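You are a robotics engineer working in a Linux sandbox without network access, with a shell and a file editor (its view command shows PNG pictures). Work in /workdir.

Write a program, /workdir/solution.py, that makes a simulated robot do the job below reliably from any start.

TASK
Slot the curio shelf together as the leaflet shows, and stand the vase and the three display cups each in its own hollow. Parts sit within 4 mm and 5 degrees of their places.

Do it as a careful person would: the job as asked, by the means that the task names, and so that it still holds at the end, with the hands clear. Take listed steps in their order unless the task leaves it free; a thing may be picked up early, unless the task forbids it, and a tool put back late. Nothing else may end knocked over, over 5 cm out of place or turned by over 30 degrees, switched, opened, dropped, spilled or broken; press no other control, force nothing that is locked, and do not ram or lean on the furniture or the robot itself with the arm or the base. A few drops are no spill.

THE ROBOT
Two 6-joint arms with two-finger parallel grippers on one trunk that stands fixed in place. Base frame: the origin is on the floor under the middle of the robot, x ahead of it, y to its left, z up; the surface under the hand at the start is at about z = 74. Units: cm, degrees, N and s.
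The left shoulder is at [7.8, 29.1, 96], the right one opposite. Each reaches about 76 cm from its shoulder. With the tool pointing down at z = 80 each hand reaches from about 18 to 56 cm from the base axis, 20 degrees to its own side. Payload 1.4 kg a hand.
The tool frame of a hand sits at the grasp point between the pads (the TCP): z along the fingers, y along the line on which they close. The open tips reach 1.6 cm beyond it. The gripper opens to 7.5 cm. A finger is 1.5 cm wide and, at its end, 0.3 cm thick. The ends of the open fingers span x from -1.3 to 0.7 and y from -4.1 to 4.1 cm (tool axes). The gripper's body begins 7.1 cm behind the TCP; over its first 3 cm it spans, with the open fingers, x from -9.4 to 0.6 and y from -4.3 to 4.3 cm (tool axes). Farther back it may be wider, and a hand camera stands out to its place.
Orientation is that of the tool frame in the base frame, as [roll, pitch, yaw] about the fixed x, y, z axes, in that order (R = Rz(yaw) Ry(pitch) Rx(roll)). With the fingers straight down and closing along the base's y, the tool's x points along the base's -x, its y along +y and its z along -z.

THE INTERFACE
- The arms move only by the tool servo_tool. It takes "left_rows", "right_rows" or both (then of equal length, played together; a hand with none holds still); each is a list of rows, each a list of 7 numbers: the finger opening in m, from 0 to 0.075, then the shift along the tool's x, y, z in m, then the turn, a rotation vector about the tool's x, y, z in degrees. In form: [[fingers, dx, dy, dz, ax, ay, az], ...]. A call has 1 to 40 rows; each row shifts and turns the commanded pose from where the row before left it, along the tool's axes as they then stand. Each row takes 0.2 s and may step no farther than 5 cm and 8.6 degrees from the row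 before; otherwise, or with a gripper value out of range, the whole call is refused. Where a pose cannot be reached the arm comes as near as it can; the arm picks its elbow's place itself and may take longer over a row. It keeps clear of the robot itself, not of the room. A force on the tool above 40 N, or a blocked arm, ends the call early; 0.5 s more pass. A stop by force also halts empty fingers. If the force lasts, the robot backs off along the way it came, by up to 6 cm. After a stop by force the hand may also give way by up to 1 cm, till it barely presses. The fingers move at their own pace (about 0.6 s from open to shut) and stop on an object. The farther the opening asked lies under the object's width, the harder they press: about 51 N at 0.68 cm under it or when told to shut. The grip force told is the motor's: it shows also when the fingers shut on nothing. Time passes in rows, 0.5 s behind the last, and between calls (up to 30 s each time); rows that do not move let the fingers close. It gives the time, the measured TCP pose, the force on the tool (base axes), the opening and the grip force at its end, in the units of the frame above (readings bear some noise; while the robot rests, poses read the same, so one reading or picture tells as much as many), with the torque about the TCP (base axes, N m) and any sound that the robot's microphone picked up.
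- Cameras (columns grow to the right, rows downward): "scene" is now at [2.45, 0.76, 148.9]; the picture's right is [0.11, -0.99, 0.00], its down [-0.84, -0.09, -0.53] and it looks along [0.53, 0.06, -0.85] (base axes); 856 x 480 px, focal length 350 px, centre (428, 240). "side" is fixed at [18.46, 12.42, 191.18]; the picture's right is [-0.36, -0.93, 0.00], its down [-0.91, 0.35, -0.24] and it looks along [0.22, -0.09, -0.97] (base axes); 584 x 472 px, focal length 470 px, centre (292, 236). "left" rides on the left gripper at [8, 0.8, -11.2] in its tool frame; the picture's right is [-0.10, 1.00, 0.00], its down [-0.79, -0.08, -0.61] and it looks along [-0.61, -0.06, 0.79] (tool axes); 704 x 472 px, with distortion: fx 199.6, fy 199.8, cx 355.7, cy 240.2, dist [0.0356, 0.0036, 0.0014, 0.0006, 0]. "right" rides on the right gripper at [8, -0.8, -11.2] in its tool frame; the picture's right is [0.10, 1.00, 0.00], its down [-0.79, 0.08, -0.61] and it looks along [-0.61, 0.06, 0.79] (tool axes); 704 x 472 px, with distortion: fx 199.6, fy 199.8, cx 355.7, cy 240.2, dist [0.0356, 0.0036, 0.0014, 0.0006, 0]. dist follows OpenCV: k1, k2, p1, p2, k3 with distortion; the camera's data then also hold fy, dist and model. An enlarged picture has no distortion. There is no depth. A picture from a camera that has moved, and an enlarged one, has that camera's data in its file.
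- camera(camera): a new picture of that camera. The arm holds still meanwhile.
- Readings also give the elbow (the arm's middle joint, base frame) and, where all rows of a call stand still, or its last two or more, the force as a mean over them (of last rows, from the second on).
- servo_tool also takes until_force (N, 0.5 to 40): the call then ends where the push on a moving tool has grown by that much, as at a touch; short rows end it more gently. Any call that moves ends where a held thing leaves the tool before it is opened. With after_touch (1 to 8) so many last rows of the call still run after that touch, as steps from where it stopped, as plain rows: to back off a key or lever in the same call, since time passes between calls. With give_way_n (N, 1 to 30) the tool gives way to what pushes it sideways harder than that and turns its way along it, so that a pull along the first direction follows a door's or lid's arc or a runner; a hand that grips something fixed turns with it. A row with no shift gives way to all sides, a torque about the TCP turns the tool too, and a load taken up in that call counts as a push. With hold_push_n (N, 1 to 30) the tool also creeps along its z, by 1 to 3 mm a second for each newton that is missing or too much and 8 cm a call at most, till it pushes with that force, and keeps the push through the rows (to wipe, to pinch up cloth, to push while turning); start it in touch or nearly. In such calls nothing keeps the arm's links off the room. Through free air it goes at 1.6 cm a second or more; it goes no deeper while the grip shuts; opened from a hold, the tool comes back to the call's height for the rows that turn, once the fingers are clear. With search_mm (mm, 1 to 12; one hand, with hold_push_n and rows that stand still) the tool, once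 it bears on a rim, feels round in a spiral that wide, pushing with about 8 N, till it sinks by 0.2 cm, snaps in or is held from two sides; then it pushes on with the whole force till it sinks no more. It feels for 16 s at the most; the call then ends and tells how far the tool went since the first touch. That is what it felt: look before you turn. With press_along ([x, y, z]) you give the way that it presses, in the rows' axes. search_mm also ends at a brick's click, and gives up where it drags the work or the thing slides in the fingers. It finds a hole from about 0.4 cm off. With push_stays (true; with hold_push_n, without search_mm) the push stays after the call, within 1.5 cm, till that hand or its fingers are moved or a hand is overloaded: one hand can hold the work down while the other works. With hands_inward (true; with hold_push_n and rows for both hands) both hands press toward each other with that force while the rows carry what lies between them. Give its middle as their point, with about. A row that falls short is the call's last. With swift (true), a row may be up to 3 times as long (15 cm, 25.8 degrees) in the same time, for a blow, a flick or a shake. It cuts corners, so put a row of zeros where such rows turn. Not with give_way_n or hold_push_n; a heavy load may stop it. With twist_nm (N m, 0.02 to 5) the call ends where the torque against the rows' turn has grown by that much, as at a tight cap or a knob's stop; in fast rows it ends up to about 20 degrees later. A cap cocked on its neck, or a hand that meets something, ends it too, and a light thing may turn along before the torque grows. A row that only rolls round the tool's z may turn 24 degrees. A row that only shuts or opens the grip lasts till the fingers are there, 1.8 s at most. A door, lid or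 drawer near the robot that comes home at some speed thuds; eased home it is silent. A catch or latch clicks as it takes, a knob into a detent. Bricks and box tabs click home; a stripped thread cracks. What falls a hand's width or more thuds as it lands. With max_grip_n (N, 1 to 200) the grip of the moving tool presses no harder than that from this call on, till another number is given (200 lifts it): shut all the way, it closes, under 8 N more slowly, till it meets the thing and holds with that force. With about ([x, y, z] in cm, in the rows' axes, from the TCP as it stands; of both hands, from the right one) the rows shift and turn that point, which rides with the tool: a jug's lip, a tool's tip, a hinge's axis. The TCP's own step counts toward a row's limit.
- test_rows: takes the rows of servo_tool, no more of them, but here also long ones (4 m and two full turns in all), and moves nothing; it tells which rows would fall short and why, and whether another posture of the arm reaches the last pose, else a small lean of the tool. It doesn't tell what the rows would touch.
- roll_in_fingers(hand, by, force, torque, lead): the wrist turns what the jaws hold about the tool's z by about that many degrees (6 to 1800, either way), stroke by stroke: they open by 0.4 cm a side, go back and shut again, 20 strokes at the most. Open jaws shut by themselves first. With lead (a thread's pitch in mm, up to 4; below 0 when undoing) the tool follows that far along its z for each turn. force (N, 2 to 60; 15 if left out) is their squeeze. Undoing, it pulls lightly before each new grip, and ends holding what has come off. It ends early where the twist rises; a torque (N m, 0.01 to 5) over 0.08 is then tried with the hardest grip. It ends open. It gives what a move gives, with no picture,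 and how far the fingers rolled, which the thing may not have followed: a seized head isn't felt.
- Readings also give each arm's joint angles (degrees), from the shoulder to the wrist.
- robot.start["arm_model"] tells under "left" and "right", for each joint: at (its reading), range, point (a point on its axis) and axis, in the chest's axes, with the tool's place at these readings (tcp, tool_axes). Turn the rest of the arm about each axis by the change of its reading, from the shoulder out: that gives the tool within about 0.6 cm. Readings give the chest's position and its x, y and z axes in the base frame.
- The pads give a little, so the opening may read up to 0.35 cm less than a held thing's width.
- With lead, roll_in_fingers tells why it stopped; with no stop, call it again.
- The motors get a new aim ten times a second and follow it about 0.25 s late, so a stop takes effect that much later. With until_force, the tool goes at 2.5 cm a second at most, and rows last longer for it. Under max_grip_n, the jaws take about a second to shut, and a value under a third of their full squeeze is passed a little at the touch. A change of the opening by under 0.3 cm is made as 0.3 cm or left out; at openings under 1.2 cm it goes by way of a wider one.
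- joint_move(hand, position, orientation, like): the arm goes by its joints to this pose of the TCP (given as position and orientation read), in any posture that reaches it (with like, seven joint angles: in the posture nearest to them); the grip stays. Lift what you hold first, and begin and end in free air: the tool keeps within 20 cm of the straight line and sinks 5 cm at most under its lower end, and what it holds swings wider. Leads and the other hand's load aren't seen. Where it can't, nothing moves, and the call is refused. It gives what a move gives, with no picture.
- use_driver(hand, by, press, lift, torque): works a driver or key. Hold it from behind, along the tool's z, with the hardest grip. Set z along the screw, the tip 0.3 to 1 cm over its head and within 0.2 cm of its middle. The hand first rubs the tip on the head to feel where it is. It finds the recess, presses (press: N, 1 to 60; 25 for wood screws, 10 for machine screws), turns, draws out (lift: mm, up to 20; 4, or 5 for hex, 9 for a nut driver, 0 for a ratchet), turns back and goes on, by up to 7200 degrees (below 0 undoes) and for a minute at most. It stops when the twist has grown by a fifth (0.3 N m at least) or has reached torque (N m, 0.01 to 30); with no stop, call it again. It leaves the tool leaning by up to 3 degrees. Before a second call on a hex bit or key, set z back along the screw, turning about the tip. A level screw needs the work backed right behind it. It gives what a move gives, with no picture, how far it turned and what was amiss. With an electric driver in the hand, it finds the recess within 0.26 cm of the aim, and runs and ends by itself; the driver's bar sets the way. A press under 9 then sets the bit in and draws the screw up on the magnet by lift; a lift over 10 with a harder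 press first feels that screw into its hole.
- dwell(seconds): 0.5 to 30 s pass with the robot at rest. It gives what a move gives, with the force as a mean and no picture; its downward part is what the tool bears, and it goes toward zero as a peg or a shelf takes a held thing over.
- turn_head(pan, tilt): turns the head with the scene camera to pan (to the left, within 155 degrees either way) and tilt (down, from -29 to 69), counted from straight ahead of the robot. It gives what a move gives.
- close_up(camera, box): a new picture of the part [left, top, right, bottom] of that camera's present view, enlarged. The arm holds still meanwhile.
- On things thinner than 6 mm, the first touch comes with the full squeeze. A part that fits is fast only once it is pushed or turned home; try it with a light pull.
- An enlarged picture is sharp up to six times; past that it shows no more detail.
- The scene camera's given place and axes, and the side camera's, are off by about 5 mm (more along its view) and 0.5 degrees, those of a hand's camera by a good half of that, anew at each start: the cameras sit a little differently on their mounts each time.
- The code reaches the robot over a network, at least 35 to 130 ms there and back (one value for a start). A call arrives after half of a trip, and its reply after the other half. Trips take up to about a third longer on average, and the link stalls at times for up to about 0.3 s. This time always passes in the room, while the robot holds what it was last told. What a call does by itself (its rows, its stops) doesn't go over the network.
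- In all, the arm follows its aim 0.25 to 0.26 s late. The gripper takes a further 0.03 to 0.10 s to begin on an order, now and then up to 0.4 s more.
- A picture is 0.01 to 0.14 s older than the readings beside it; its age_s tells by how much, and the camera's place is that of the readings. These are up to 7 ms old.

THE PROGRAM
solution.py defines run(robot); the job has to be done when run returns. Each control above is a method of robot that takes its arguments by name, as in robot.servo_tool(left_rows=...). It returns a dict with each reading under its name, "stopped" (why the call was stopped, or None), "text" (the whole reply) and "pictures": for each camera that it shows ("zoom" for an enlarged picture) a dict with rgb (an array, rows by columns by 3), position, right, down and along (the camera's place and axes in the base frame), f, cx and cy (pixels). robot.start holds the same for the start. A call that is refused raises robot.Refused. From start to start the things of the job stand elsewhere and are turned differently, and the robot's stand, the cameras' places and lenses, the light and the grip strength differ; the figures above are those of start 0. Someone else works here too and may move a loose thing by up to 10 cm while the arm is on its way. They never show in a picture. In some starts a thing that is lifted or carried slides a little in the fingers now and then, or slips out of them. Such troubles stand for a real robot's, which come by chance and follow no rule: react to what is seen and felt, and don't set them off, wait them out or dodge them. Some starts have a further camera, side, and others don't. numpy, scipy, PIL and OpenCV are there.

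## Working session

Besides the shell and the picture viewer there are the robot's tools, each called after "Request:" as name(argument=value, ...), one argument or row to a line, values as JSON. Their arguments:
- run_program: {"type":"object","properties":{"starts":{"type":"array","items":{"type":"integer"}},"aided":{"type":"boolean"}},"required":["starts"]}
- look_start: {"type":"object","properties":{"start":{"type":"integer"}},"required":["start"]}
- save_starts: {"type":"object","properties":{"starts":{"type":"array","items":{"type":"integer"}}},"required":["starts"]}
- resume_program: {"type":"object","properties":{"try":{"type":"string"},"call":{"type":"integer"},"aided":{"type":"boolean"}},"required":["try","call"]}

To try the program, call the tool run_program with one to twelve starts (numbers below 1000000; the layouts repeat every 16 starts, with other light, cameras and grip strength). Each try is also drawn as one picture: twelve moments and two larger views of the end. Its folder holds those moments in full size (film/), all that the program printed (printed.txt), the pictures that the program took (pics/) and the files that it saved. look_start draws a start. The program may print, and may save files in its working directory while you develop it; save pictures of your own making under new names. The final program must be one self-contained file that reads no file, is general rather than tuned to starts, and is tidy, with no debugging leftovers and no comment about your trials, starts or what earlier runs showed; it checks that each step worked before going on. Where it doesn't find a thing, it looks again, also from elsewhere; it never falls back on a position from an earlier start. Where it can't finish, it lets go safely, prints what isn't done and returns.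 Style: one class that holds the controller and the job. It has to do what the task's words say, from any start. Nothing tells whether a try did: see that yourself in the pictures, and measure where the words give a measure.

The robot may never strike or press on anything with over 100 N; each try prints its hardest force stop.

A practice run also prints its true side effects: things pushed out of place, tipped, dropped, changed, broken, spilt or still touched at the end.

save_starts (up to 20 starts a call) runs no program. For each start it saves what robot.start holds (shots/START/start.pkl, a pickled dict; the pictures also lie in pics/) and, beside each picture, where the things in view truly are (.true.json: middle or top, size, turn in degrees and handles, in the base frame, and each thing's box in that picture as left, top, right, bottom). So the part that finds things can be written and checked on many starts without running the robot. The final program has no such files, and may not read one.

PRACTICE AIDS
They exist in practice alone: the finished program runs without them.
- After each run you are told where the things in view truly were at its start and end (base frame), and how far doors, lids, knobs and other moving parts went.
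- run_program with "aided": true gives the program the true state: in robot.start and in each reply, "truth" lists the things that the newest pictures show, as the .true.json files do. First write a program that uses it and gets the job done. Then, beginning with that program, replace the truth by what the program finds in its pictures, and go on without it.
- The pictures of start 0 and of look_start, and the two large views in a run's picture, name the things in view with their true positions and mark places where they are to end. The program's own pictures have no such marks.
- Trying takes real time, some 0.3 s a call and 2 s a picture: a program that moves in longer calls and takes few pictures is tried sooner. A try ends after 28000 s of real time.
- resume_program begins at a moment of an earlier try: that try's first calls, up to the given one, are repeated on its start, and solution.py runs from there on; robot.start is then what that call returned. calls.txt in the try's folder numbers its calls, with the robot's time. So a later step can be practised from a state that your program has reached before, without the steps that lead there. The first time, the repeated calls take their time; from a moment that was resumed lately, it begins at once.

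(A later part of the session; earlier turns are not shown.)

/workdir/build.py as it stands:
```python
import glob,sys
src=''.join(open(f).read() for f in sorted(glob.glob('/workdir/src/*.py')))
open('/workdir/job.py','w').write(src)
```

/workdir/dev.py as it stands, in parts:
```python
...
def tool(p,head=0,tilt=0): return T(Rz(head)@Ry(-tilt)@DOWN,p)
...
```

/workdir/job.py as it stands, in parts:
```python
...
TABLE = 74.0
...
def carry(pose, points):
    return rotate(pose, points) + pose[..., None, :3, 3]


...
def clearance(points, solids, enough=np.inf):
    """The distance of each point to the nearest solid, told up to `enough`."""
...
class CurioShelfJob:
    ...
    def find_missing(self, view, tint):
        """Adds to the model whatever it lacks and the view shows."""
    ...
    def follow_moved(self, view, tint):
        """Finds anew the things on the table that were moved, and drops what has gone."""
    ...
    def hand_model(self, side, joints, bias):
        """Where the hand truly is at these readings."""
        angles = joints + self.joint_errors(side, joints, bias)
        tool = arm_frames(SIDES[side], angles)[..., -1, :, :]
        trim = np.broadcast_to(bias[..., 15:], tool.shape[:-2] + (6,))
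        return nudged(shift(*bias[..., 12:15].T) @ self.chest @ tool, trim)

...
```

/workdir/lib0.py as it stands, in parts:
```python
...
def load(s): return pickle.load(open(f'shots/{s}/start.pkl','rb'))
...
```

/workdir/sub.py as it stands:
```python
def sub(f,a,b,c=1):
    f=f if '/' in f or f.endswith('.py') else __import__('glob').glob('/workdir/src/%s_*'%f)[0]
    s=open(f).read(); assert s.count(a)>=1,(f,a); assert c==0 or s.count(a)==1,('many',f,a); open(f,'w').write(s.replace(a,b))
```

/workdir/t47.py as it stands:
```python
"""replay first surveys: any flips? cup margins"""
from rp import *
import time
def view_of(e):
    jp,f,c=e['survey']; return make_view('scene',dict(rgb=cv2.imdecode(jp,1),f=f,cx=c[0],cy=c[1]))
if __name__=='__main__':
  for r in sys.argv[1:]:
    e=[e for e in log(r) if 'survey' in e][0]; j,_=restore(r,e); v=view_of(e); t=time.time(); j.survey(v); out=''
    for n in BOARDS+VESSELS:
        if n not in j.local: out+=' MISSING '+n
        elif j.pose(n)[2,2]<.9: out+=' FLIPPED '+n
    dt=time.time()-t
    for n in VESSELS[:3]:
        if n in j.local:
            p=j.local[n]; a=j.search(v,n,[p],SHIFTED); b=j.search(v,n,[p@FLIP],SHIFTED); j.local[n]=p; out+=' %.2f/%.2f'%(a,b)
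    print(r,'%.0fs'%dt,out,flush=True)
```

```bash
cd /workdir; cat src/h_job.py
```

```text
    # ------------------------------------------------------------------ looking

    def look_around(self):
        """Parks the arms, the one that came last first, and surveys the table from the head."""
        for side in list(self.at_work):
            self.park(side)
        if "scene" not in self.local:
            self.note(self.robot.turn_head(pan=0, tilt=57))
            picture = self.robot.camera(camera="scene")["pictures"]["scene"]
            self.lenses["scene"] = make_view("scene", picture)
            self.put("scene", picture_pose(picture))
        self.survey(self.panorama())

    def look_again(self):
        """Surveys the table in the midst of a step, which can go on only if nothing has gone."""
        known, built = set(self.local), dict(self.built)
        self.look_around()
        if known - set(self.local) or built != self.built:
            raise RuntimeError("things aren't where they were")

    def look_from_hands(self, names):
        """Seeks those of these parts that the head doesn't see with the hands' cameras."""
        for side, joints in product(SIDES, VANTAGES):
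            if set(names) - set(self.local) and not self.family(side):
                self.park(OTHER[side])
                self.travel(side, joints)
                view, doubt = self.picture(side, WORK_AREA, 1), self.hand_doubt(side)[0]
                self.best_fit([view], {side: doubt}, side,
                              [self.local[side]] + self.guesses(view, side, 2 * doubt))
                self.find_missing(view, self.table_tints(view))

    def pinched(self, name):
        """Whether a hand holds the part by its two flat faces, which lays them on the pads."""
        return self.parent[name] in SIDES and self.arms[self.parent[name]].grip.width == THICKNESS

    def prior(self, name):
        """How far a part may be from where the model has it, if nothing has happened to it."""
        if self.pinched(name):
            return levered(PINCHED, self.local[name][:3, 3]) + SLIPPERY * (name in BOARDS)
        if self.parent[name] in SIDES or name in self.strays:
            return HELD
        return SEATED if self.parent[name] else STILL if name == "plinth" else LYING

    def look(self, side, name, around=None):
        """Fits the hand, a part and all else in sight to a new picture from that hand; with
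        further points to show around the part, also to those of the head and a watching hand."""
        points = self.points(name) if around is None else np.vstack([self.points(name), around])
        points = (points + 3 * np.vstack([np.eye(3), -np.eye(3)])[:, None]).reshape(-1, 3)
        views = [self.picture(side, points, 2)]
        if around is not None:
            views.append(self.picture("scene", points, 5))
            if OTHER[side] in self.at_work and not self.family(OTHER[side]):
                views.append(self.picture(OTHER[side], points, 5))
        return self.observe(views, side, name)

    def observe(self, views, side, name):
        """Fits the model to these views, and learns from it where the hands truly are."""
        hands = {s: self.hand_doubt(s)[0] for s in SIDES
                 if s in [self.parent[name]] + [self.parent[view.camera] for view in views]}
        for step, part in self.built.items():
            self.local[part] = seat(step)
        priors = {**hands, **{n: self.prior(n) for n in self.parts() if n != "leaflet"},
                  "scene": HEAD_PLAY}
        result = self.best_fit(views, priors, side,
                               [self.local[side]] + self.guesses(views[0], side, 2 * hands[side]))
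        if self.pinched(name):
            result = self.refit(views, priors, name, result, SWUNG, 0.03)
        racked = self.parent[name] == "rack" and name not in self.strays
        result = self.pursue(views, priors, "rack" if racked else name, result)
        clear = self.agreement(result, [name]) > FOUND
        if clear and self.pinched(name) and self.parent[name] == side:
            self.centre_camera(side, name)
        for s in hands:
            self.learn_hand(s, result.covariance[s])
        if clear and name in BOARDS and self.reorient(views, name):
            raise RuntimeError(f"the {name} is the other way round")
        return result

    def pursue(self, views, priors, name, result):
        """Seeks a part ever farther off, as long as the pictures agree poorly with it."""
        held = self.parent[name] in SIDES
        wider = SLID if held else UNSEATED if self.parent[name] or name in self.strays else NUDGED
        searches = [(wider, 0.85 if held else 0.65), (5 * wider, 0.55)]
        if held and name in VESSELS:
            searches.insert(0, (DANGLING, 0.7))
        if name in BOARDS:
            searches.append((wider + stretched(4 * self.local[name][:3, 0]), 0.66))
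        if name in self.strays:
            sight = unit(carry(inv(self.pivot(name)), self.pose("scene")[:3, 3])[0])
            searches.append((wider + stretched(1.5 * sight), 0.66))
        priors = {**priors, name: priors[name] + wider / 9}
        for doubt, enough in searches:
            if self.agreement(result, [name]) < enough:
                result = self.refit(views, priors, name, result, doubt, 0.1)
        return result

    def face_normal(self, name):
        """The normal of a flat part's faces, in its parent's frame."""
        return self.local[name][:3, 0 if name in UPRIGHTS else 2]

    def centre_camera(self, side, name):
        """Places a hand's camera on its mount so that it sees a pinched part midway."""
        normal = self.face_normal(name)
        aside = shift(y=-normal @ self.local[name][:3, 3] / normal[1])
        for rider in (name, f"{side} camera"):
            self.local[rider] = aside @ self.local[rider]
        self.local[side] = self.local[side] @ inv(aside)

    # ------------------------------------------------------------------ handling

    def grip_miss(self, side, name):
        """Looks how the hand stands off its grip on a part, in the axes of that grip."""
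        result = self.look(side, name, NO_POINTS if self.parent[name] in SIDES else None)
        base, least = self.parent[name], FOUND if name in BOARDS else FOUND - 0.1
        if (self.belied(result, name) or self.belied(result, base)
                or self.agreement(result, self.family(base or name)) < least):
            raise RuntimeError(f"the {name} isn't where it was")
        return offset(SAME, inv(self.pose(name) @ self.arms[side].grip.pose) @ self.pose(side))

    def approach(self, side, name, grip):
        """Brings a hand into a grip on a part, where it lies or where the other hand holds it."""
        arm = self.arms[side]
        arm.grip, arm.opening = grip, grip.opening
        standoff = 3 if name in BOARDS and self.parent[name] not in SIDES else 4.5
        above = self.headroom(side, name, grip)
        for attempt in range(6):
            hand = self.pose(name) @ grip.pose
            self.move(side, shift(z=above) @ hand @ shift(z=-standoff), hand[:3, 2])
            miss = self.grip_miss(side, name)
            aligned = norm(miss[:2]) < 0.2 + 0.04 * attempt and norm(miss[3:]) < 1.2 * DEGREE
            if aligned and not above:
                break
            above = 0
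        for _ in range(2):
            self.glide(side, -miss[2] * self.pose(side)[:3, 2])
            miss = self.grip_miss(side, name)
            if miss[2] > -0.3:
                break
        if miss[2] < -0.75:
            raise RuntimeError(f"the {side} hand doesn't get to the {name}")

    def take(self, side, name, grip):
        """Shuts a hand on a part, which then lies midway between the pads."""
        self.approach(side, name, grip)
        self.set_fingers(side, 0, max_grip_n=20 if name in VESSELS else 200)
        if not self.holds(side):
            raise RuntimeError(f"the {side} hand has no hold of the {name}")
        self.strays.pop(name, None)
        self.lead = FIRST_LEAD
        self.attach(name, side)
        if self.pinched(name):
            normal = self.face_normal(name)
            flush = twist([0, 0, 0, *np.cross(normal, Y * np.sign(normal[1]))])
            self.local[name] = flush @ self.local[name]
        self.local[name] = shift(y=-(self.local[name] @ grip.pose)[1, 3]) @ self.local[name]

    def let_go(self, side):
        """Opens the hand and draws it back along its fingers."""
        self.set_fingers(side, self.arms[side].grip.opening)
        self.glide(side, -5 * self.pose(side)[:3, 2], speed=0.9)

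    def check_hold(self, side, name):
        """Looks how a part sits in the fingers."""
        if not self.holds(side) or self.belied(self.look(side, name), name):
            raise RuntimeError(f"the {name} isn't in the {side} hand as it should be")

    def pick(self, side, name, grip):
        """Takes a part up from where it lies, till it hangs free."""
        self.park(OTHER[side])
        self.take(side, name, grip)
        ground = self.points(name)[:, 2].min()
        for _ in range(3):
            self.glide(side, 4 * Z)
            self.check_hold(side, name)
            if self.points(name)[:, 2].min() > ground + 1.2:
                break

    def draw_out(self, side, name, hook):
        """Drags a board by its hollow toward the middle of the table."""
        way = 5 * unit(np.r_[HANDY - self.pose(name)[:2, 3], 0])
        self.park(OTHER[side])
        self.approach(side, name, hook)
        self.glide(side, -0.6 * Z)
        self.glide(side, way - 0.4 * Z)
        self.let_go(side)
        self.local[name] = shift(*way) @ self.local[name]

    def hand_over(self, name, plan):
        """Passes a part to the other hand, in the grip that the plan has for it."""
        giver, taker = plan.side, OTHER[plan.side]
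        hand = plan.meeting @ inv(self.local[name])
        self.move(giver, hand, hand[:3, 2])
        self.check_hold(giver, name)
        self.take(taker, name, plan.next_grip)
        self.let_go(giver)
        self.park(giver)
        self.check_hold(taker, name)

    def target(self, step):
        """Where a step's part has to go, given how the parts under it stand."""
        kind, x, z, below = STEPS[step]
        shifts = [np.zeros(3)] * (not below)
        for k in below:
            contact = np.array([STEPS[k][1] if kind in BOARDS else x, 0, z + 0.7])
            shifts.append(carry(self.local[self.built[k]] @ inv(seat(k)), contact)[0] - contact)
        return self.pose("plinth") @ shift(*np.mean(shifts, 0)) @ seat(step)

    def miss(self, side, name, target, under):
        """Looks where a part's feet are against their places, and how the part leans. One that
        only goes on the table needn't be seen as long as it is felt."""
        shown = [self.points(n) for n in under if n != "plinth"]
        result = self.look(side, name, np.vstack([carry(target(), SHAPES[name].cloud), *shown]))
        gone = self.belied(result, name) and (under or not self.holds(side))
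        if gone or under and self.belied(result, *self.family(under[0])):
            raise RuntimeError(f"the {name} or its place isn't where it should be")
        gaps = carry(self.pose(name), feet(name)) - carry(target(), feet(name))
        return SimpleNamespace(gaps=gaps, leaning=lean(inv(target()) @ self.pose(name)),
                               aside=norm(gaps[:, :2], axis=1).max(), above=gaps[:, 2].max())

    def press(self, side, name, gaps, force, entered):
        """Leads a part down, working it to and fro and bearing on it, most on its higher foot.
        One that hasn't entered is also led toward its place. For an upright the shoulder and
        elbow keep out of the sway, as their friction would hop it out of its slot."""
        points, time = carry(self.pose(name), feet(name)), np.linspace(0, 1, 31)
        middle, half = points.mean(0), (points[0] - points[1]) / 2
        length = max(norm(half), 3)
        home = -np.r_[gaps.mean(0), np.cross(half, gaps[0] - gaps[1]) / 2 / length ** 2]
        home *= [0, 0, 1, 0, 0, 0] if entered else [1, 1, 1, 0, 0, 1]
        sway = np.zeros((len(time), 6))
        sway[:, [0, 1, 5]] = np.c_[np.cos(6 * np.pi * time), np.sin(6 * np.pi * time),
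                                   np.sin(4 * np.pi * time) / 2 / length]
        sway *= 0.3 * np.sqrt(np.abs(np.sin(np.pi * time)))[:, None]
        turns = self.joint_turns(side, middle, np.outer(np.minimum(2 * time, 1), home))
        turns += self.joint_turns(side, middle, sway, CALM_ELBOW if name in BOARDS else STILL_ELBOW)
        share = np.clip(3 * (gaps[0, 2] - gaps[1, 2]), -1, 1) * min(1, 30 / force / length)
        self.bear_down(side, turns, middle + share * half, force)

    def watch(self, side, name):
        """Points the free hand's camera at the part that the other hand holds."""
        hand = self.watching_pose(side, name)
        if hand is not None:
            self.move(side, hand, hand[:3, 2])
            self.look(side, name)

    def line_up(self, side, name, target, under, entry):
        """Brings a held part to rest just over where it enters; gives its height, if it does."""
        for attempt in range(6):
            hover = shift(*self.lead, entry + (0.6 if attempt else 2.5)) @ target()
            self.move(side, hover @ self.present_grip(name).pose, -Z)
            miss = self.miss(side, name, target, under)
            aside = norm(miss.gaps[:, :2] - self.lead, axis=1).max()
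            straight = name in VESSELS or miss.leaning < 1 + 0.2 * attempt
            if attempt and straight and aside < 0.1 + 0.03 * attempt:
                break
            if under and not attempt:
                self.watch(OTHER[side], name)
        return miss.gaps[:, 2].mean() if aside < (0.4 if under else 1.5) else None

    def lower(self, side, name, target, under):
        """Lowers a held part onto its target; tells whether it went down."""
        entry = 0 if not under else HOLLOW_DEPTH if name in VESSELS else TENON
        height = self.line_up(side, name, target, under, entry)
        if height is None:
            self.glide(side, 3 * Z)
            return False
        self.sink(side, carry(self.pose(name), feet(name)).mean(0), height - entry + 0.55)
        miss = landing = self.miss(side, name, target, under)
        if not under:
            return miss.above < 0.8
        for force in () if name in VESSELS else (3, 6, 10):
            entered = miss.above < entry - 0.25
            if miss.above < 0.3 or miss.aside > (0.9 if entered else 0.6 - 0.06 * force):
                break
            self.press(side, name, miss.gaps, force, entered)
            miss = self.miss(side, name, target, under)
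        if miss.above < 0.6 and miss.aside < (0.27 if name in VESSELS else 0.9):
            return True
        self.lead = np.clip(self.lead - 0.7 * landing.gaps.mean(0)[:2] + self.rng.normal(0, 0.1, 2),
                            -0.6, 0.6)
        self.lift_off(side, name, target)
        return False

    def lift_off(self, side, name, target):
        """Sets a part straight about its higher foot, so that nothing wedges, and lifts it."""
        pivot = max(carry(self.pose(name), feet(name)), key=lambda point: point[2])
        straight = offset(self.pose(name), target()) * [0, 0, 0, 1, 1, 0]
        lifted = straight + [0, 0, 3, 0, 0, 0]
        turns = self.joint_turns(side, pivot, np.array([np.zeros(6), straight, lifted]))
        self.play(side, paced(SIDES[side], self.arms[side].aim + turns, 0.4), trust=1)

    def place(self, name, base, target, below=()):
        """Tries to put a held part at the pose that `target` gives; tells whether it sits there."""
        side, under = self.parent[name], [base, *below] if base else []
        ends = target() @ symmetries(name)
        costs = self.placing_costs(side, name, ends, [self.present_grip(name)], base)
        self.local[name] = self.local[name] @ inv(symmetries(name)[costs.argmin()])
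        if not self.lower(side, name, target, under):
            self.park(OTHER[side])
            self.misses += 1
            if self.misses > 2:
                self.arms[side].snags.append(self.pose(side))
            return False
        self.misses = 0
        self.put(name, inv(self.pose(base)) @ target(), base)
        self.let_go(side)
        miss = self.miss(side, name, target, under)
        sits = miss.aside <= 0.35 and np.abs(miss.gaps[:, 2]).max() <= 0.3 and miss.leaning <= 4.5
        if base and not sits:
            self.strays[name] = self.pose(name)
            raise RuntimeError(f"the {name} doesn't sit right")
        return True

    def move_aside(self, name, shunned=()):
        """Brings a part from an awkward spot to one near the robot. If no grip gets at it, it is
        drawn out, or the part that blocks it is moved instead, or an arm stretches for it."""
        if self.parent[name] not in SIDES:
            if way := self.easiest(name, GRIPS[name]):
                self.pick(way[0], name, way[1])
            elif way := name in HOOKS and self.easiest(name, HOOKS[name]):
                self.draw_out(way[0], name, way[1])
                return self.look_again()
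            elif other := self.blocker(name):
                return self.move_aside(other, [name])
            elif way := self.easiest(name, GRIPS[name], stretch=1.2):
                self.pick(way[0], name, way[1])
            else:
                raise RuntimeError(f"the {name} is out of reach")
        for _ in range(3):
            base, spot = self.free_spot(name, shunned)
            if self.place(name, base, lambda: self.pose(base) @ spot):
                return self.look_again()
        raise RuntimeError(f"the {name} can't be put down")

    def waiting(self, names):
        """Those of these parts that are found and not yet built in."""
        return [name for name in names if name in self.local and name not in self.built.values()]

    def do_step(self, step):
        """Brings the part of one of the leaflet's steps to its place. Another part that is in a
        hand, or that this one would block, is first put aside."""
        self.look_from_hands(["plinth", *parts_for(step)])
        if step in self.built:
            return
        names = self.waiting(parts_for(step))
        if not names or "plinth" not in self.local:
            raise RuntimeError(f"the {'plinth' if names else STEPS[step][0]} is nowhere to be seen")
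        held = [n for n in self.waiting(GRIPS) if self.parent[n] in SIDES]
        coming = placed(self.target(step), SHAPES[names[0]].solids)
        for name in held or self.waiting(GRIPS):
            if name not in names and (held or self.gets_blocked(name, coming)):
                self.move_aside(name)
        target, below = partial(self.target, step), [self.built[k] for k in STEPS[step][3]]
        name = min(names, key=lambda n: (n not in held, n not in self.strays,
                                         self.plan(n, target()).cost))
        for move in range(10):
            plan = self.plan(name, target())
            if np.isinf(plan.cost) or (move == 0 and plan.cost > DETOUR_COST):
                self.move_aside(name)
            elif self.parent[name] not in SIDES:
                self.pick(plan.side, name, plan.grip)
            elif plan.next_grip:
                self.hand_over(name, plan)
            elif self.place(name, "plinth", target, below):
                self.built[step] = name
                for arm in self.arms.values():
                    arm.snags.clear()
                return
        raise RuntimeError(f"the {name} doesn't get into its place")

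    def back_off(self):
        """Draws both hands away from the work, with what they still hold."""
        for side in sorted(SIDES, key=self.family):
            arm = self.arms[side]
            if side in self.at_work:
                arm.snags.append(self.pose(side))
            if self.family(side) and self.holds(side):
                self.glide(side, 3 * Z)
                continue
            for name in self.family(side):
                self.lose(name)
            if arm.grip and side in self.at_work:
                self.let_go(side)

    def work(self):
        """Does the steps in their order, till a last look shows them all done."""
        tries, troubled = np.zeros(len(STEPS)), False
        for _ in range(4 * len(STEPS)):
            try:
                if troubled:
                    self.back_off()
                self.look_around()
                steps = [step for step in self.ready_steps() if tries[step] < MOST_TRIES]
                if not steps:
                    return
                tries[steps[0]] += 1
                self.do_step(steps[0])
                tries, troubled = np.minimum(tries, MOST_TRIES - 1), False
            except (RuntimeError, self.robot.Refused) as trouble:
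                print(f"Setback: {trouble}.")
                troubled = True

    def clear_hand(self, side):
        """Sets down what a hand still holds, away from all else, and parks the arm."""
        for name in self.family(side):
            with suppress(RuntimeError, self.robot.Refused):
                self.move_aside(name, self.loose())
        with suppress(RuntimeError, self.robot.Refused):
            self.park(side)

    def run(self):
        self.work()
        for side in sorted(SIDES, key=self.family):
            self.clear_hand(side)
        if self.open_steps():
            print("Not in place:", ", ".join(STEPS[step][0] for step in self.open_steps()))


def run(robot):
    CurioShelfJob(robot).run()
```

```bash
cd /workdir; cat t50.py; cat carry.py; cat carry_stat.py; cat dry.py | head -120; cat sub.py
```

```text
from rp import *
from t47 import view_of
class J(CurioShelfJob):
    def agreement(s,result,names=None):
        a=CurioShelfJob.agreement(result,names)
        if sys._getframe(1).f_code.co_name=='keep':
            n=sys._getframe(2).f_locals['name']; print('   keep',n,sys._getframe(1).f_locals['step'],'%.2f'%a,(inv(s.pose('plinth'))@s.pose(n))[:3,3],'up %.2f'%s.pose(n)[2,2],result.hits.get(n))
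        return a
ims=[]
for a in sys.argv[1:]:
    r,n=a.split(':'); e=[e for e in log(r) if 'survey' in e and e['n']==int(n)][0]; j,_=restore(r,e); j.__class__=J; v=view_of(e); print(r,n,list(j.strays),j.built); j.survey(v); print('  ->',list(j.strays),j.built,[n for n in SHAPES if n not in j.local])
    im=overlay(j,v); c=j.spots(v,j.pose('plinth')[:3,3][None]+[0,0,6])[0].astype(int); ims.append(im[max(c[1]-170,0):c[1]+170,max(c[0]-300,0):c[0]+300])
mont(ims,'/workdir/v/a.png',cols=2,g=1)
"""carry heights in dry runs: python dry.py -m carry.C L.."""
from job import *
import pickle,os
class C(CurioShelfJob):
    def send(s,side,aims,rest,*a,**k):
        held=s.family(side)
        if held and len(aims)>15 and s.arms[side].opening==0 and not a and not k and np.abs(aims[-1]-s.arms[side].aim).max()>8:
            P=carry(s.hand_model(side,np.array(aims[:-8]),s.arms[side].bias),s.cargo(side))
            open('/tmp/carry_%d.pkl'%s.L,'ab').write(pickle.dumps((s.L,held[0],P[...,2].min(1)-TABLE,P.mean(1))))
        return super().send(side,aims,rest,*a,**k)
import pickle,glob,numpy as np,sys
np.set_printoptions(precision=0,suppress=True,linewidth=200)
R=[]
for f in sorted(glob.glob('/tmp/carry_*.pkl')):
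    with open(f,'rb') as h:
        while h.peek(1): R.append(pickle.load(h))
for k in ('vase','blue cup','yellow cup','red cup','medium board','long board','short board','upright'):
    S=[r for r in R if k in r[1]]; H=np.concatenate([r[2] for r in S]); C=np.vstack([r[3] for r in S]); over=np.array([r[2].max()-max(r[2][0],r[2][-1]) for r in S]); E=np.concatenate([r[2][2:8] for r in S])
    print('%-13s n %d rows %.1f mean h %.1f early h %.1f overshoot mean %.1f max %.1f  x<27: %.2f  x min %.0f'%(k,len(S),len(H)/len(S),H.mean(),E.mean(),over.mean(),over.max(),(C[:,0]<27).mean(),C[:,0].min()))
if len(sys.argv)>1:
    for r in R:
        if r[1]==sys.argv[1]: print(r[0],r[2][::2],r[3][::4,:2].round().astype(int).tolist())
"""offline dry run with ideal arms and no vision: python dry.py [-v] [-m module.Class] L.."""
import sys,time,pickle,io,contextlib,traceback,importlib
exec(open('/workdir/build.py').read())
from job import *; import job; from lib0 import load; from types import SimpleNamespace as NS
from multiprocessing import Pool
np.set_printoptions(precision=1,suppress=True,linewidth=200)
class Fake:
    class Refused(Exception): pass
    def __init__(s,L):
        s.start=load(L); s.r={k:v for k,v in s.start.items() if k!='pictures'}; s.chest=shift(*s.r['chest position']); s.n=0; s.truth=[]; s.pics=[]; s.real=0; s.busy=(); s.worst={}; s.rows=0
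        s.T={a:arm_frames(g,np.delete(s.r[a+'_joint angles'],2))[-1] for a,g in SIDES.items()}
    def servo_tool(s,**k):
        s.n+=1; j=s.j; assert s.n<700
        for a,g in SIDES.items():
            rows=k.get(a+'_rows')
            if rows is None: continue
            assert 1<=len(rows)<=40; Q=[]
            for r in np.array(rows):
                assert norm(r[1:4])<=.05 and norm(r[4:])<=8.6 and 0<=r[0]<=.075,r
                s.T[a]=s.T[a]@twist(np.r_[r[1:4]*100,r[4:]*DEGREE]); q,sp=arm_joints(g,s.T[a],0); Q.append(q); assert sp>-.01
            q=Q[-1]-FRICTION*j.arms[a].way; s.rows+=len(rows)
            s.r[a+'_joint angles']=np.insert(q,2,0); s.r[a+'_width']=r[0]*100 or j.arms[a].grip.width
            T=s.chest@s.T[a]; s.r[a+'_position']=T[:3,3].tolist(); s.r[a+'_orientation']=Rotation.from_matrix(T[:3,:3]).as_euler('xyz',degrees=True).tolist()
            if len(rows)>14 and not any(f.name in('press','lift_off') for f in traceback.extract_stack()):
                Q=np.array(Q); own=j.family(a); gap=(clearance(j.arm_balls(a,Q,s.r[a+'_width']),j.obstacles(a,own+[j.focus]),5)-ARM_RADII)
                if gap.min()<s.worst.get('gap',(9,))[0]: s.worst['gap']=(round(gap.min(),1),s.n,int(gap.min(0).argmin()),j.focus,'%d/%d'%(gap.min(1).argmin(),len(rows)),j.arm_balls(a,Q,s.r[a+'_width']).reshape(-1,3)[gap.argmin()].round(1).tolist(),[f.name for f in traceback.extract_stack()[-6:-3]])
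                if own:
                    gap=clearance(carry(arm_frames(g,Q)[:-12,-1]@j.local[own[0]],SHAPES[own[0]].cloud)+s.chest[:3,3],j.obstacles(a,own),5)
                    if gap.min()<s.worst.get('cargo',(9,))[0]: s.worst['cargo']=(round(gap.min(),1),s.n,own[0],'%d/%d'%(gap.min(1).argmin(),len(rows)),[f.name for f in traceback.extract_stack()[-6:-3]])
        s.r.update(stopped=None,text='',time=s.rows*.2+s.n*.6); return dict(s.r)
    def joint_move(s,**k): return dict(s.r)
    def turn_head(s,**k): return dict(s.r)
def make(base):
  class Dry(base):
    focus=None
    def look_around(s,*a):
        for side in list(s.at_work): s.park(side)
        if 'scene' not in s.local:
            local,parent,room,s.bare=pickle.load(open(f'/workdir/v/model{16+s.L}.pkl','rb')); s.room=[room[0],room[-1]]
            for n in local:
                if n in SHAPES or n=='scene': s.put(n,local[n],parent[n])
    def look(s,side,name,around=None):
        s.focus=name; return NS(hits={n:np.array([900.,1000]) for n in s.parts()})
    def belied(s,*a): return False
    def take(s,side,name,grip):
        s.focus=name; s.ev.append('T%s:%s%s'%(side[0].upper(),name.replace('short upright ','u').replace(' upright','').replace(' board','').replace(' cup',''),'' if name in VESSELS else '/%g'%grip.width)); super().take(side,name,grip)
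    def draw_out(s,side,name,hook): s.focus=name; s.ev.append('DRAW'+side[0]); super().draw_out(side,name,hook)
    def watching_pose(s,side,name):
        h=super().watching_pose(side,name); p=carry(s.pose(name),feet(name)).mean(0)
        s.ev.append('w-' if h is None else 'w%.0f'%np.degrees(np.arccos(unit(p-(h@CAMERA_MOUNTS[side])[:3,3])@unit(p-s.pose(OTHER[side]+' camera')[:3,3])))+'/%.0f'%norm(p-h[:3,3])); return h
    def place(s,name,base,*a):
        if base!='plinth': s.ev.append('aside(%s)'%base)
        return super().place(name,base,*a)
    def bear_down(s,side,motions,point,force): super().bear_down(side,motions,point,0)
    def sink(s,side,point,depth):
        a=s.pose(side); super().sink(side,point,depth); m=s.pose(side)@inv(a); e=np.r_[carry(m,point[None])[0]-point+depth*Z,untwist(m)[3:]*57]
        if np.abs(e).max()>.3: print('sink',e)
  return Dry
def one(L):
    base=CurioShelfJob
    if '-m' in sys.argv: m,c=sys.argv[sys.argv.index('-m')+1].split('.'); mod=importlib.import_module(m); mod.LIMIT=25; base=getattr(mod,c)
    f=Fake(L); j=f.j=make(base)(f); j.L=L; j.ev=[]; j.log=[]; j.t0=time.time(); out=io.StringIO()
    with contextlib.redirect_stdout(out):
        try: j.run()
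        except Exception: traceback.print_exc(limit=-3,file=out)
    return '%d built %d calls %d cpu %.0fs %s\n   %s %s'%(L,len(j.built),f.n,time.time()-j.t0,str(f.worst).replace('np.float64',''),' '.join(j.ev[:45]) if '-v' in sys.argv else 'takes %d'%len(j.ev),out.getvalue()[-300:].replace('\n',' | '))
if __name__=='__main__':
    with Pool(2) as p:
        for r in p.imap(one,[int(a) for a in sys.argv[1:] if a.isdigit()] or range(16)): print(r,flush=True)
def sub(f,a,b,c=1):
    f=f if '/' in f or f.endswith('.py') else __import__('glob').glob('/workdir/src/%s_*'%f)[0]
    s=open(f).read(); assert s.count(a)>=1,(f,a); assert c==0 or s.count(a)==1,('many',f,a); open(f,'w').write(s.replace(a,b))
```

```bash
cd /workdir; cp -r src src_v11
python - <<'E'
from sub import sub
sub('e','''        if known:
            self.follow_moved(view, tint)
''','''        if known:
            self.find_missing(view, tint)
            self.follow_moved(view, tint)
''')
E
python build.py; timeout 550 python t50.py 036_start157:180 036_start150:192 036_start147:154 036_start148:200 2>&1 | grep -v keep
```

```text
036_start157 180 ['medium board'] {0: 'short upright 5', 1: 'short upright 4', 2: 'tall upright'}
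  -> [] {0: 'short upright 5', 1: 'short upright 4', 2: 'tall upright', 3: 'medium board'} []
036_start150 192 ['medium board'] {0: 'short upright 5', 1: 'short upright 4', 2: 'tall upright'}
  -> [] {0: 'short upright 5', 1: 'short upright 4', 2: 'tall upright', 3: 'medium board'} []
036_start147 154 ['medium board'] {0: 'short upright 5', 1: 'short upright 4', 2: 'tall upright'}
  -> [] {0: 'short upright 5', 1: 'short upright 4', 2: 'tall upright', 3: 'medium board'} []
036_start148 200 ['medium board'] {0: 'short upright 5', 1: 'short upright 4', 2: 'tall upright'}
  -> [] {0: 'short upright 5', 1: 'short upright 4', 2: 'tall upright', 3: 'medium board'} []
```

```bash
cd /workdir; python - <<'E'
from sub import sub
sub('g','''        shifts = np.array([(0, 0, 6), (0, 0, 13), (0, 0, 22), (-8, 0, 3), (-15, 0, 7),
                           (0, 9 * arm.sign, 5), -10 * tool[:3, 2]])
''','''        shifts = np.array([(0, 0, 6), (0, 0, 13), (0, 0, 22), (-8, 0, 3), (-13, 0, 0.5),
                           (-15, 0, 7), (0, 9 * arm.sign, 5), -10 * tool[:3, 2]])
''')
sub('g','''        """Corners, in joint angles, of a short way to the goal that keeps well clear of things."""
''','''        """Corners, in joint angles, of a short way to the goal that keeps well clear of things
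        and keeps the load low."""
''')
sub('g','''            tools = self.hand_model(side, joints, arm.bias)
''','''            load = carry(self.hand_model(side, joints, arm.bias), cargo)
''')
sub('g','''                              clearance(carry(tools, cargo), obstacles, 5).min(-1, initial=5))
''','''                              clearance(load, obstacles, 5).min(-1, initial=5))
''')
sub('g','''            return length * (1 + crowding) + 500 * (gaps < 0).sum(-1)
''','''            height = (((load[..., 2].max(-1, initial=TABLE) - TABLE) / 16) ** 4).mean(-1)
            return length * (1 + crowding + height) + 500 * (gaps < 0).sum(-1)
''')
E
rm -f /tmp/carry_*.pkl; time OMP_NUM_THREADS=1 python dry.py -m carry.C > v/dry_b.txt; python carry_stat.py; grep -v takes v/dry_b.txt | cut -c1-230; echo; grep -v takes v/dry_a.txt | cut -c1-230
```

```text
vase          n 16 rows 25.0 mean h 8.7 early h 8.2 overshoot mean 4.2 max 9.5  x<27: 0.00  x min 31
blue cup      n 16 rows 19.8 mean h 12.8 early h 11.6 overshoot mean 0.9 max 9.2  x<27: 0.00  x min 27
yellow cup    n 16 rows 25.4 mean h 16.9 early h 12.4 overshoot mean 1.4 max 4.5  x<27: 0.00  x min 30
red cup       n 16 rows 24.7 mean h 21.4 early h 14.8 overshoot mean 1.0 max 4.4  x<27: 0.00  x min 29
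medium board  n 25 rows 22.6 mean h 11.4 early h 9.8 overshoot mean 0.9 max 7.0  x<27: 0.05  x min 24
long board    n 31 rows 24.4 mean h 15.9 early h 13.4 overshoot mean 1.7 max 21.8  x<27: 0.00  x min 26
short board   n 32 rows 24.8 mean h 18.3 early h 12.6 overshoot mean 0.2 max 2.8  x<27: 0.03  x min 20
upright       n 107 rows 21.7 mean h 12.6 early h 10.5 overshoot mean 1.7 max 8.1  x<27: 0.00  x min 23
0 built 13 calls 221 cpu 43s {'gap': ((0.4), 142, 2, 'yellow cup', '12/16', [53.4, 10.3, 91.6], ['line_up', 'move', 'play']), 'cargo': ((1.0), 199, 'short board', '12/40', ['line_up', 'move', 'play'])}
1 built 13 calls 236 cpu 50s {'gap': ((0.3), 149, 3, 'yellow cup', '12/16', [57.5, 3.3, 91.5], ['line_up', 'move', 'play']), 'cargo': ((1.1), 229, 'red cup', '15/34', ['line_up', 'move', 'play'])}
2 built 13 calls 203 cpu 37s {'gap': ((0.3), 133, 2, 'yellow cup', '12/16', [56.5, 0.5, 91.5], ['line_up', 'move', 'play']), 'cargo': ((1.4), 159, 'short upright 1', '11/30', ['line_up', 'move', 'play'])}
3 built 13 calls 207 cpu 37s {'gap': ((-0.1), 158, 38, 'short upright 5', '5/18', [18.7, -28.6, 89.5], ['approach', 'move', 'play']), 'cargo': ((1.7), 120, 'long board', '3/16', ['line_up', 'move', 'play'])}
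4 built 13 calls 227 cpu 42s {'gap': ((0.1), 207, 5, 'short board', '12/16', [56.6, 25.9, 97.5], ['line_up', 'move', 'play']), 'cargo': ((0.0), 47, 'tall upright', '19/40', ['line_up', 'move', 'play'])}
5 built 13 calls 211 cpu 36s {'gap': ((0.3), 141, 3, 'yellow cup', '12/16', [59.0, 4.3, 91.5], ['line_up', 'move', 'play']), 'cargo': ((1.2), 60, 'medium board', '13/40', ['line_up', 'move', 'play'])}
6 built 13 calls 204 cpu 35s {'gap': ((0.3), 134, 2, 'yellow cup', '12/16', [55.9, 2.6, 91.5], ['line_up', 'move', 'play']), 'cargo': ((1.6), 119, 'long board', '3/16', ['line_up', 'move', 'play'])}
7 built 13 calls 203 cpu 34s {'gap': ((0.4), 70, 2, 'blue cup', '12/16', [53.1, 5.1, 84.4], ['line_up', 'move', 'play']), 'cargo': ((1.4), 96, 'short upright 3', '0/16', ['line_up', 'move', 'play'])}
8 built 13 calls 226 cpu 45s {'gap': ((0.4), 148, 2, 'yellow cup', '12/16', [53.6, 7.6, 91.5], ['line_up', 'move', 'play']), 'cargo': ((1.5), 109, 'short upright 1', '27/40', ['line_up', 'move', 'play'])}
9 built 13 calls 233 cpu 45s {'gap': ((0.1), 223, 38, 'red cup', '12/16', [56.6, 30.9, 75.6], ['approach', 'glide', 'play']), 'cargo': ((1.2), 166, 'short upright 2', '11/35', ['line_up', 'move', 'play'])}
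10 built 13 calls 205 cpu 31s {'gap': ((0.3), 135, 2, 'yellow cup', '12/16', [55.2, 0.0, 91.5], ['line_up', 'move', 'play']), 'cargo': ((1.2), 118, 'long board', '1/40', ['line_up', 'move', 'play'])}
11 built 13 calls 219 cpu 39s {'gap': ((0.1), 54, 2, 'long board', '12/16', [40.5, 14.4, 74.2], ['line_up', 'move', 'play']), 'cargo': ((1.6), 197, 'short board', '12/40', ['line_up', 'move', 'play'])}
12 built 13 calls 225 cpu 37s {'gap': ((0.0), 53, 1, 'medium board', '12/16', [35.3, 22.7, 74.2], ['line_up', 'move', 'play']), 'cargo': ((1.1), 38, 'tall upright', '4/36', ['line_up', 'move', 'play'])}
13 built 13 calls 212 cpu 37s {'gap': ((0.3), 142, 3, 'yellow cup', '12/16', [60.3, 9.7, 91.5], ['line_up', 'move', 'play']), 'cargo': ((0.6), 171, 'short upright 1', '2/15', ['sink', 'sink', 'play'])}
14 built 13 calls 213 cpu 37s {'gap': ((-0.0), 54, 2, 'medium board', '12/16', [33.0, 9.9, 74.1], ['line_up', 'move', 'play']), 'cargo': ((1.5), 167, 'short upright 1', '15/38', ['line_up', 'move', 'play'])}
15 built 13 calls 198 cpu 31s {'gap': ((0.4), 127, 3, 'yellow cup', '12/16', [53.2, 6.1, 91.6], ['line_up', 'move', 'play']), 'cargo': ((0.2), 189, 'red cup', '0/15', ['pick', 'glide', 'play'])}

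0 built 13 calls 221 cpu 42s {'gap': ((0.4), 142, 2, 'yellow cup', '12/16', [53.4, 10.3, 91.6], ['line_up', 'move', 'play']), 'cargo': ((1.7), 127, 'long board', '3/16', ['line_up', 'move', 'play'])}
1 built 13 calls 238 cpu 48s {'gap': ((0.3), 150, 3, 'yellow cup', '12/16', [57.5, 3.3, 91.5], ['line_up', 'move', 'play']), 'cargo': ((1.4), 110, 'short upright 1', '27/40', ['line_up', 'move', 'play'])}
2 built 13 calls 204 cpu 34s {'gap': ((0.3), 134, 2, 'yellow cup', '12/16', [56.5, 0.5, 91.5], ['line_up', 'move', 'play']), 'cargo': ((1.7), 97, 'short upright 3', '0/16', ['line_up', 'move', 'play'])}
3 built 13 calls 208 cpu 37s {'gap': ((-0.1), 159, 38, 'short upright 5', '5/18', [18.7, -28.6, 89.5], ['approach', 'move', 'play']), 'cargo': ((1.7), 120, 'long board', '3/16', ['line_up', 'move', 'play'])}
4 built 13 calls 226 cpu 41s {'gap': ((0.1), 206, 5, 'short board', '12/16', [56.6, 25.9, 97.5], ['line_up', 'move', 'play']), 'cargo': ((1.4), 112, 'short upright 3', '0/16', ['line_up', 'move', 'play'])}
5 built 13 calls 212 cpu 36s {'gap': ((0.3), 142, 3, 'yellow cup', '12/16', [59.0, 4.3, 91.5], ['line_up', 'move', 'play']), 'cargo': ((1.4), 105, 'short upright 3', '0/16', ['line_up', 'move', 'play'])}
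6 built 13 calls 204 cpu 35s {'gap': ((0.3), 134, 2, 'yellow cup', '12/16', [55.9, 2.6, 91.5], ['line_up', 'move', 'play']), 'cargo': ((1.6), 119, 'long board', '3/16', ['line_up', 'move', 'play'])}
7 built 13 calls 203 cpu 32s {'gap': ((0.4), 70, 2, 'blue cup', '12/16', [53.1, 5.1, 84.4], ['line_up', 'move', 'play']), 'cargo': ((1.4), 96, 'short upright 3', '0/16', ['line_up', 'move', 'play'])}
8 built 13 calls 229 cpu 45s {'gap': ((0.4), 150, 2, 'yellow cup', '12/16', [53.6, 7.6, 91.5], ['line_up', 'move', 'play']), 'cargo': ((1.5), 111, 'short upright 1', '27/40', ['line_up', 'move', 'play'])}
9 built 13 calls 233 cpu 43s {'gap': ((0.1), 223, 38, 'red cup', '12/16', [56.6, 30.9, 75.6], ['approach', 'glide', 'play']), 'cargo': ((1.5), 116, 'short upright 3', '27/40', ['line_up', 'move', 'play'])}
10 built 13 calls 205 cpu 34s {'gap': ((0.3), 135, 2, 'yellow cup', '12/16', [55.2, 0.0, 91.5], ['line_up', 'move', 'play']), 'cargo': ((1.4), 97, 'short upright 1', '0/16', ['line_up', 'move', 'play'])}
11 built 13 calls 217 cpu 39s {'gap': ((0.1), 54, 2, 'long board', '12/16', [40.5, 14.4, 74.2], ['line_up', 'move', 'play']), 'cargo': ((1.6), 54, 'long board', '1/16', ['line_up', 'move', 'play'])}
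12 built 13 calls 225 cpu 40s {'gap': ((0.0), 53, 1, 'medium board', '12/16', [35.3, 22.7, 74.2], ['line_up', 'move', 'play']), 'cargo': ((1.7), 106, 'short upright 3', '0/16', ['line_up', 'move', 'play'])}
13 built 13 calls 212 cpu 38s {'gap': ((0.3), 142, 3, 'yellow cup', '12/16', [60.3, 9.7, 91.5], ['line_up', 'move', 'play']), 'cargo': ((0.6), 171, 'short upright 1', '2/15', ['sink', 'sink', 'play'])}
14 built 13 calls 213 cpu 41s {'gap': ((-0.0), 53, 2, 'medium board', '12/16', [33.0, 9.9, 74.1], ['line_up', 'move', 'play']), 'cargo': ((1.7), 108, 'short upright 3', '0/16', ['line_up', 'move', 'play'])}
15 built 13 calls 198 cpu 33s {'gap': ((0.4), 127, 3, 'yellow cup', '12/16', [53.2, 6.1, 91.6], ['line_up', 'move', 'play']), 'cargo': ((0.2), 189, 'red cup', '0/15', ['pick', 'glide', 'play'])}
real	5m11.437s
user	10m10.048s
sys	0m1.715s
```

```bash
cd /workdir; python - <<'E'
from sub import sub
sub('g','''            height = (((load[..., 2].max(-1, initial=TABLE) - TABLE) / 16) ** 4).mean(-1)
            return length * (1 + crowding + height) + 500 * (gaps < 0).sum(-1)
''','''            height = (load[..., 2].max(-1, initial=TABLE) - TABLE).mean(-1) / 16
            return length * (1 + crowding) * (1 + height ** 2) + 1000 * (gaps < 0).sum(-1)
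''')
E
rm -f /tmp/carry_*.pkl; time OMP_NUM_THREADS=1 python dry.py -m carry.C > v/dry_b.txt; python carry_stat.py; grep -v takes v/dry_b.txt | sed "s/'line_up', 'move', 'play'//g" | cut -c1-200
```

```text
vase          n 16 rows 25.8 mean h 12.6 early h 12.4 overshoot mean 9.2 max 18.5  x<27: 0.00  x min 31
blue cup      n 16 rows 20.2 mean h 13.7 early h 12.2 overshoot mean 2.3 max 10.2  x<27: 0.02  x min 25
yellow cup    n 16 rows 25.9 mean h 17.6 early h 11.7 overshoot mean 3.2 max 4.6  x<27: 0.00  x min 30
red cup       n 16 rows 24.8 mean h 22.1 early h 12.6 overshoot mean 3.9 max 4.5  x<27: 0.00  x min 29
medium board  n 25 rows 22.6 mean h 12.3 early h 10.7 overshoot mean 1.9 max 9.4  x<27: 0.01  x min 24
long board    n 31 rows 23.8 mean h 17.3 early h 14.3 overshoot mean 3.3 max 21.8  x<27: 0.00  x min 27
short board   n 32 rows 24.8 mean h 19.6 early h 13.9 overshoot mean 1.5 max 7.9  x<27: 0.02  x min 20
upright       n 107 rows 21.6 mean h 14.3 early h 12.5 overshoot mean 3.6 max 11.6  x<27: 0.00  x min 28
0 built 13 calls 221 cpu 45s {'gap': ((0.4), 142, 2, 'yellow cup', '12/16', [53.4, 10.3, 91.6], []), 'cargo': ((1.7), 127, 'long board', '3/16', [])}
1 built 13 calls 238 cpu 51s {'gap': ((0.3), 150, 3, 'yellow cup', '12/16', [57.5, 3.3, 91.5], []), 'cargo': ((1.4), 110, 'short upright 1', '27/40', [])}
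2 built 13 calls 203 cpu 36s {'gap': ((0.3), 133, 2, 'yellow cup', '12/16', [56.5, 0.5, 91.5], []), 'cargo': ((1.7), 96, 'short upright 3', '0/16', [])}
3 built 13 calls 207 cpu 38s {'gap': ((-0.1), 159, 38, 'short upright 5', '5/18', [18.7, -28.6, 89.5], ['approach', 'move', 'play']), 'cargo': ((1.7), 120, 'long board', '3/16', [])}
4 built 13 calls 226 cpu 43s {'gap': ((0.1), 206, 5, 'short board', '12/16', [56.6, 25.9, 97.5], []), 'cargo': ((1.4), 112, 'short upright 3', '0/16', [])}
5 built 13 calls 212 cpu 39s {'gap': ((0.3), 142, 3, 'yellow cup', '12/16', [59.0, 4.3, 91.5], []), 'cargo': ((1.4), 105, 'short upright 3', '0/16', [])}
6 built 13 calls 204 cpu 36s {'gap': ((0.3), 134, 2, 'yellow cup', '12/16', [55.9, 2.6, 91.5], []), 'cargo': ((1.6), 119, 'long board', '3/16', [])}
7 built 13 calls 203 cpu 36s {'gap': ((0.4), 70, 2, 'blue cup', '12/16', [53.1, 5.1, 84.4], []), 'cargo': ((1.4), 96, 'short upright 3', '0/16', [])}
8 built 13 calls 230 cpu 47s {'gap': ((0.4), 150, 2, 'yellow cup', '12/16', [53.6, 7.6, 91.5], []), 'cargo': ((1.6), 113, 'short upright 1', '0/16', [])}
9 built 13 calls 233 cpu 46s {'gap': ((0.1), 223, 38, 'red cup', '12/16', [56.6, 30.9, 75.6], ['approach', 'glide', 'play']), 'cargo': ((1.5), 116, 'short upright 3', '27/40', [])}
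10 built 13 calls 203 cpu 35s {'gap': ((0.3), 133, 2, 'yellow cup', '12/16', [55.2, 0.0, 91.5], []), 'cargo': ((1.4), 96, 'short upright 1', '0/16', [])}
11 built 13 calls 217 cpu 41s {'gap': ((0.1), 54, 2, 'long board', '12/16', [40.5, 14.4, 74.2], []), 'cargo': ((1.6), 54, 'long board', '1/16', [])}
12 built 13 calls 223 cpu 39s {'gap': ((0.0), 53, 1, 'medium board', '12/16', [35.3, 22.7, 74.2], []), 'cargo': ((1.7), 106, 'short upright 3', '0/16', [])}
13 built 13 calls 212 cpu 38s {'gap': ((0.3), 142, 3, 'yellow cup', '12/16', [60.3, 9.7, 91.5], []), 'cargo': ((0.6), 171, 'short upright 1', '2/15', ['sink', 'sink', 'play'])}
14 built 13 calls 214 cpu 41s {'gap': ((-0.0), 53, 2, 'medium board', '12/16', [33.0, 9.9, 74.1], []), 'cargo': ((1.7), 108, 'short upright 3', '0/16', [])}
15 built 13 calls 198 cpu 34s {'gap': ((0.4), 127, 3, 'yellow cup', '12/16', [53.2, 6.1, 91.6], []), 'cargo': ((0.2), 189, 'red cup', '0/15', ['pick', 'glide', 'play'])}
real	5m25.147s
user	10m26.515s
sys	0m1.749s
```

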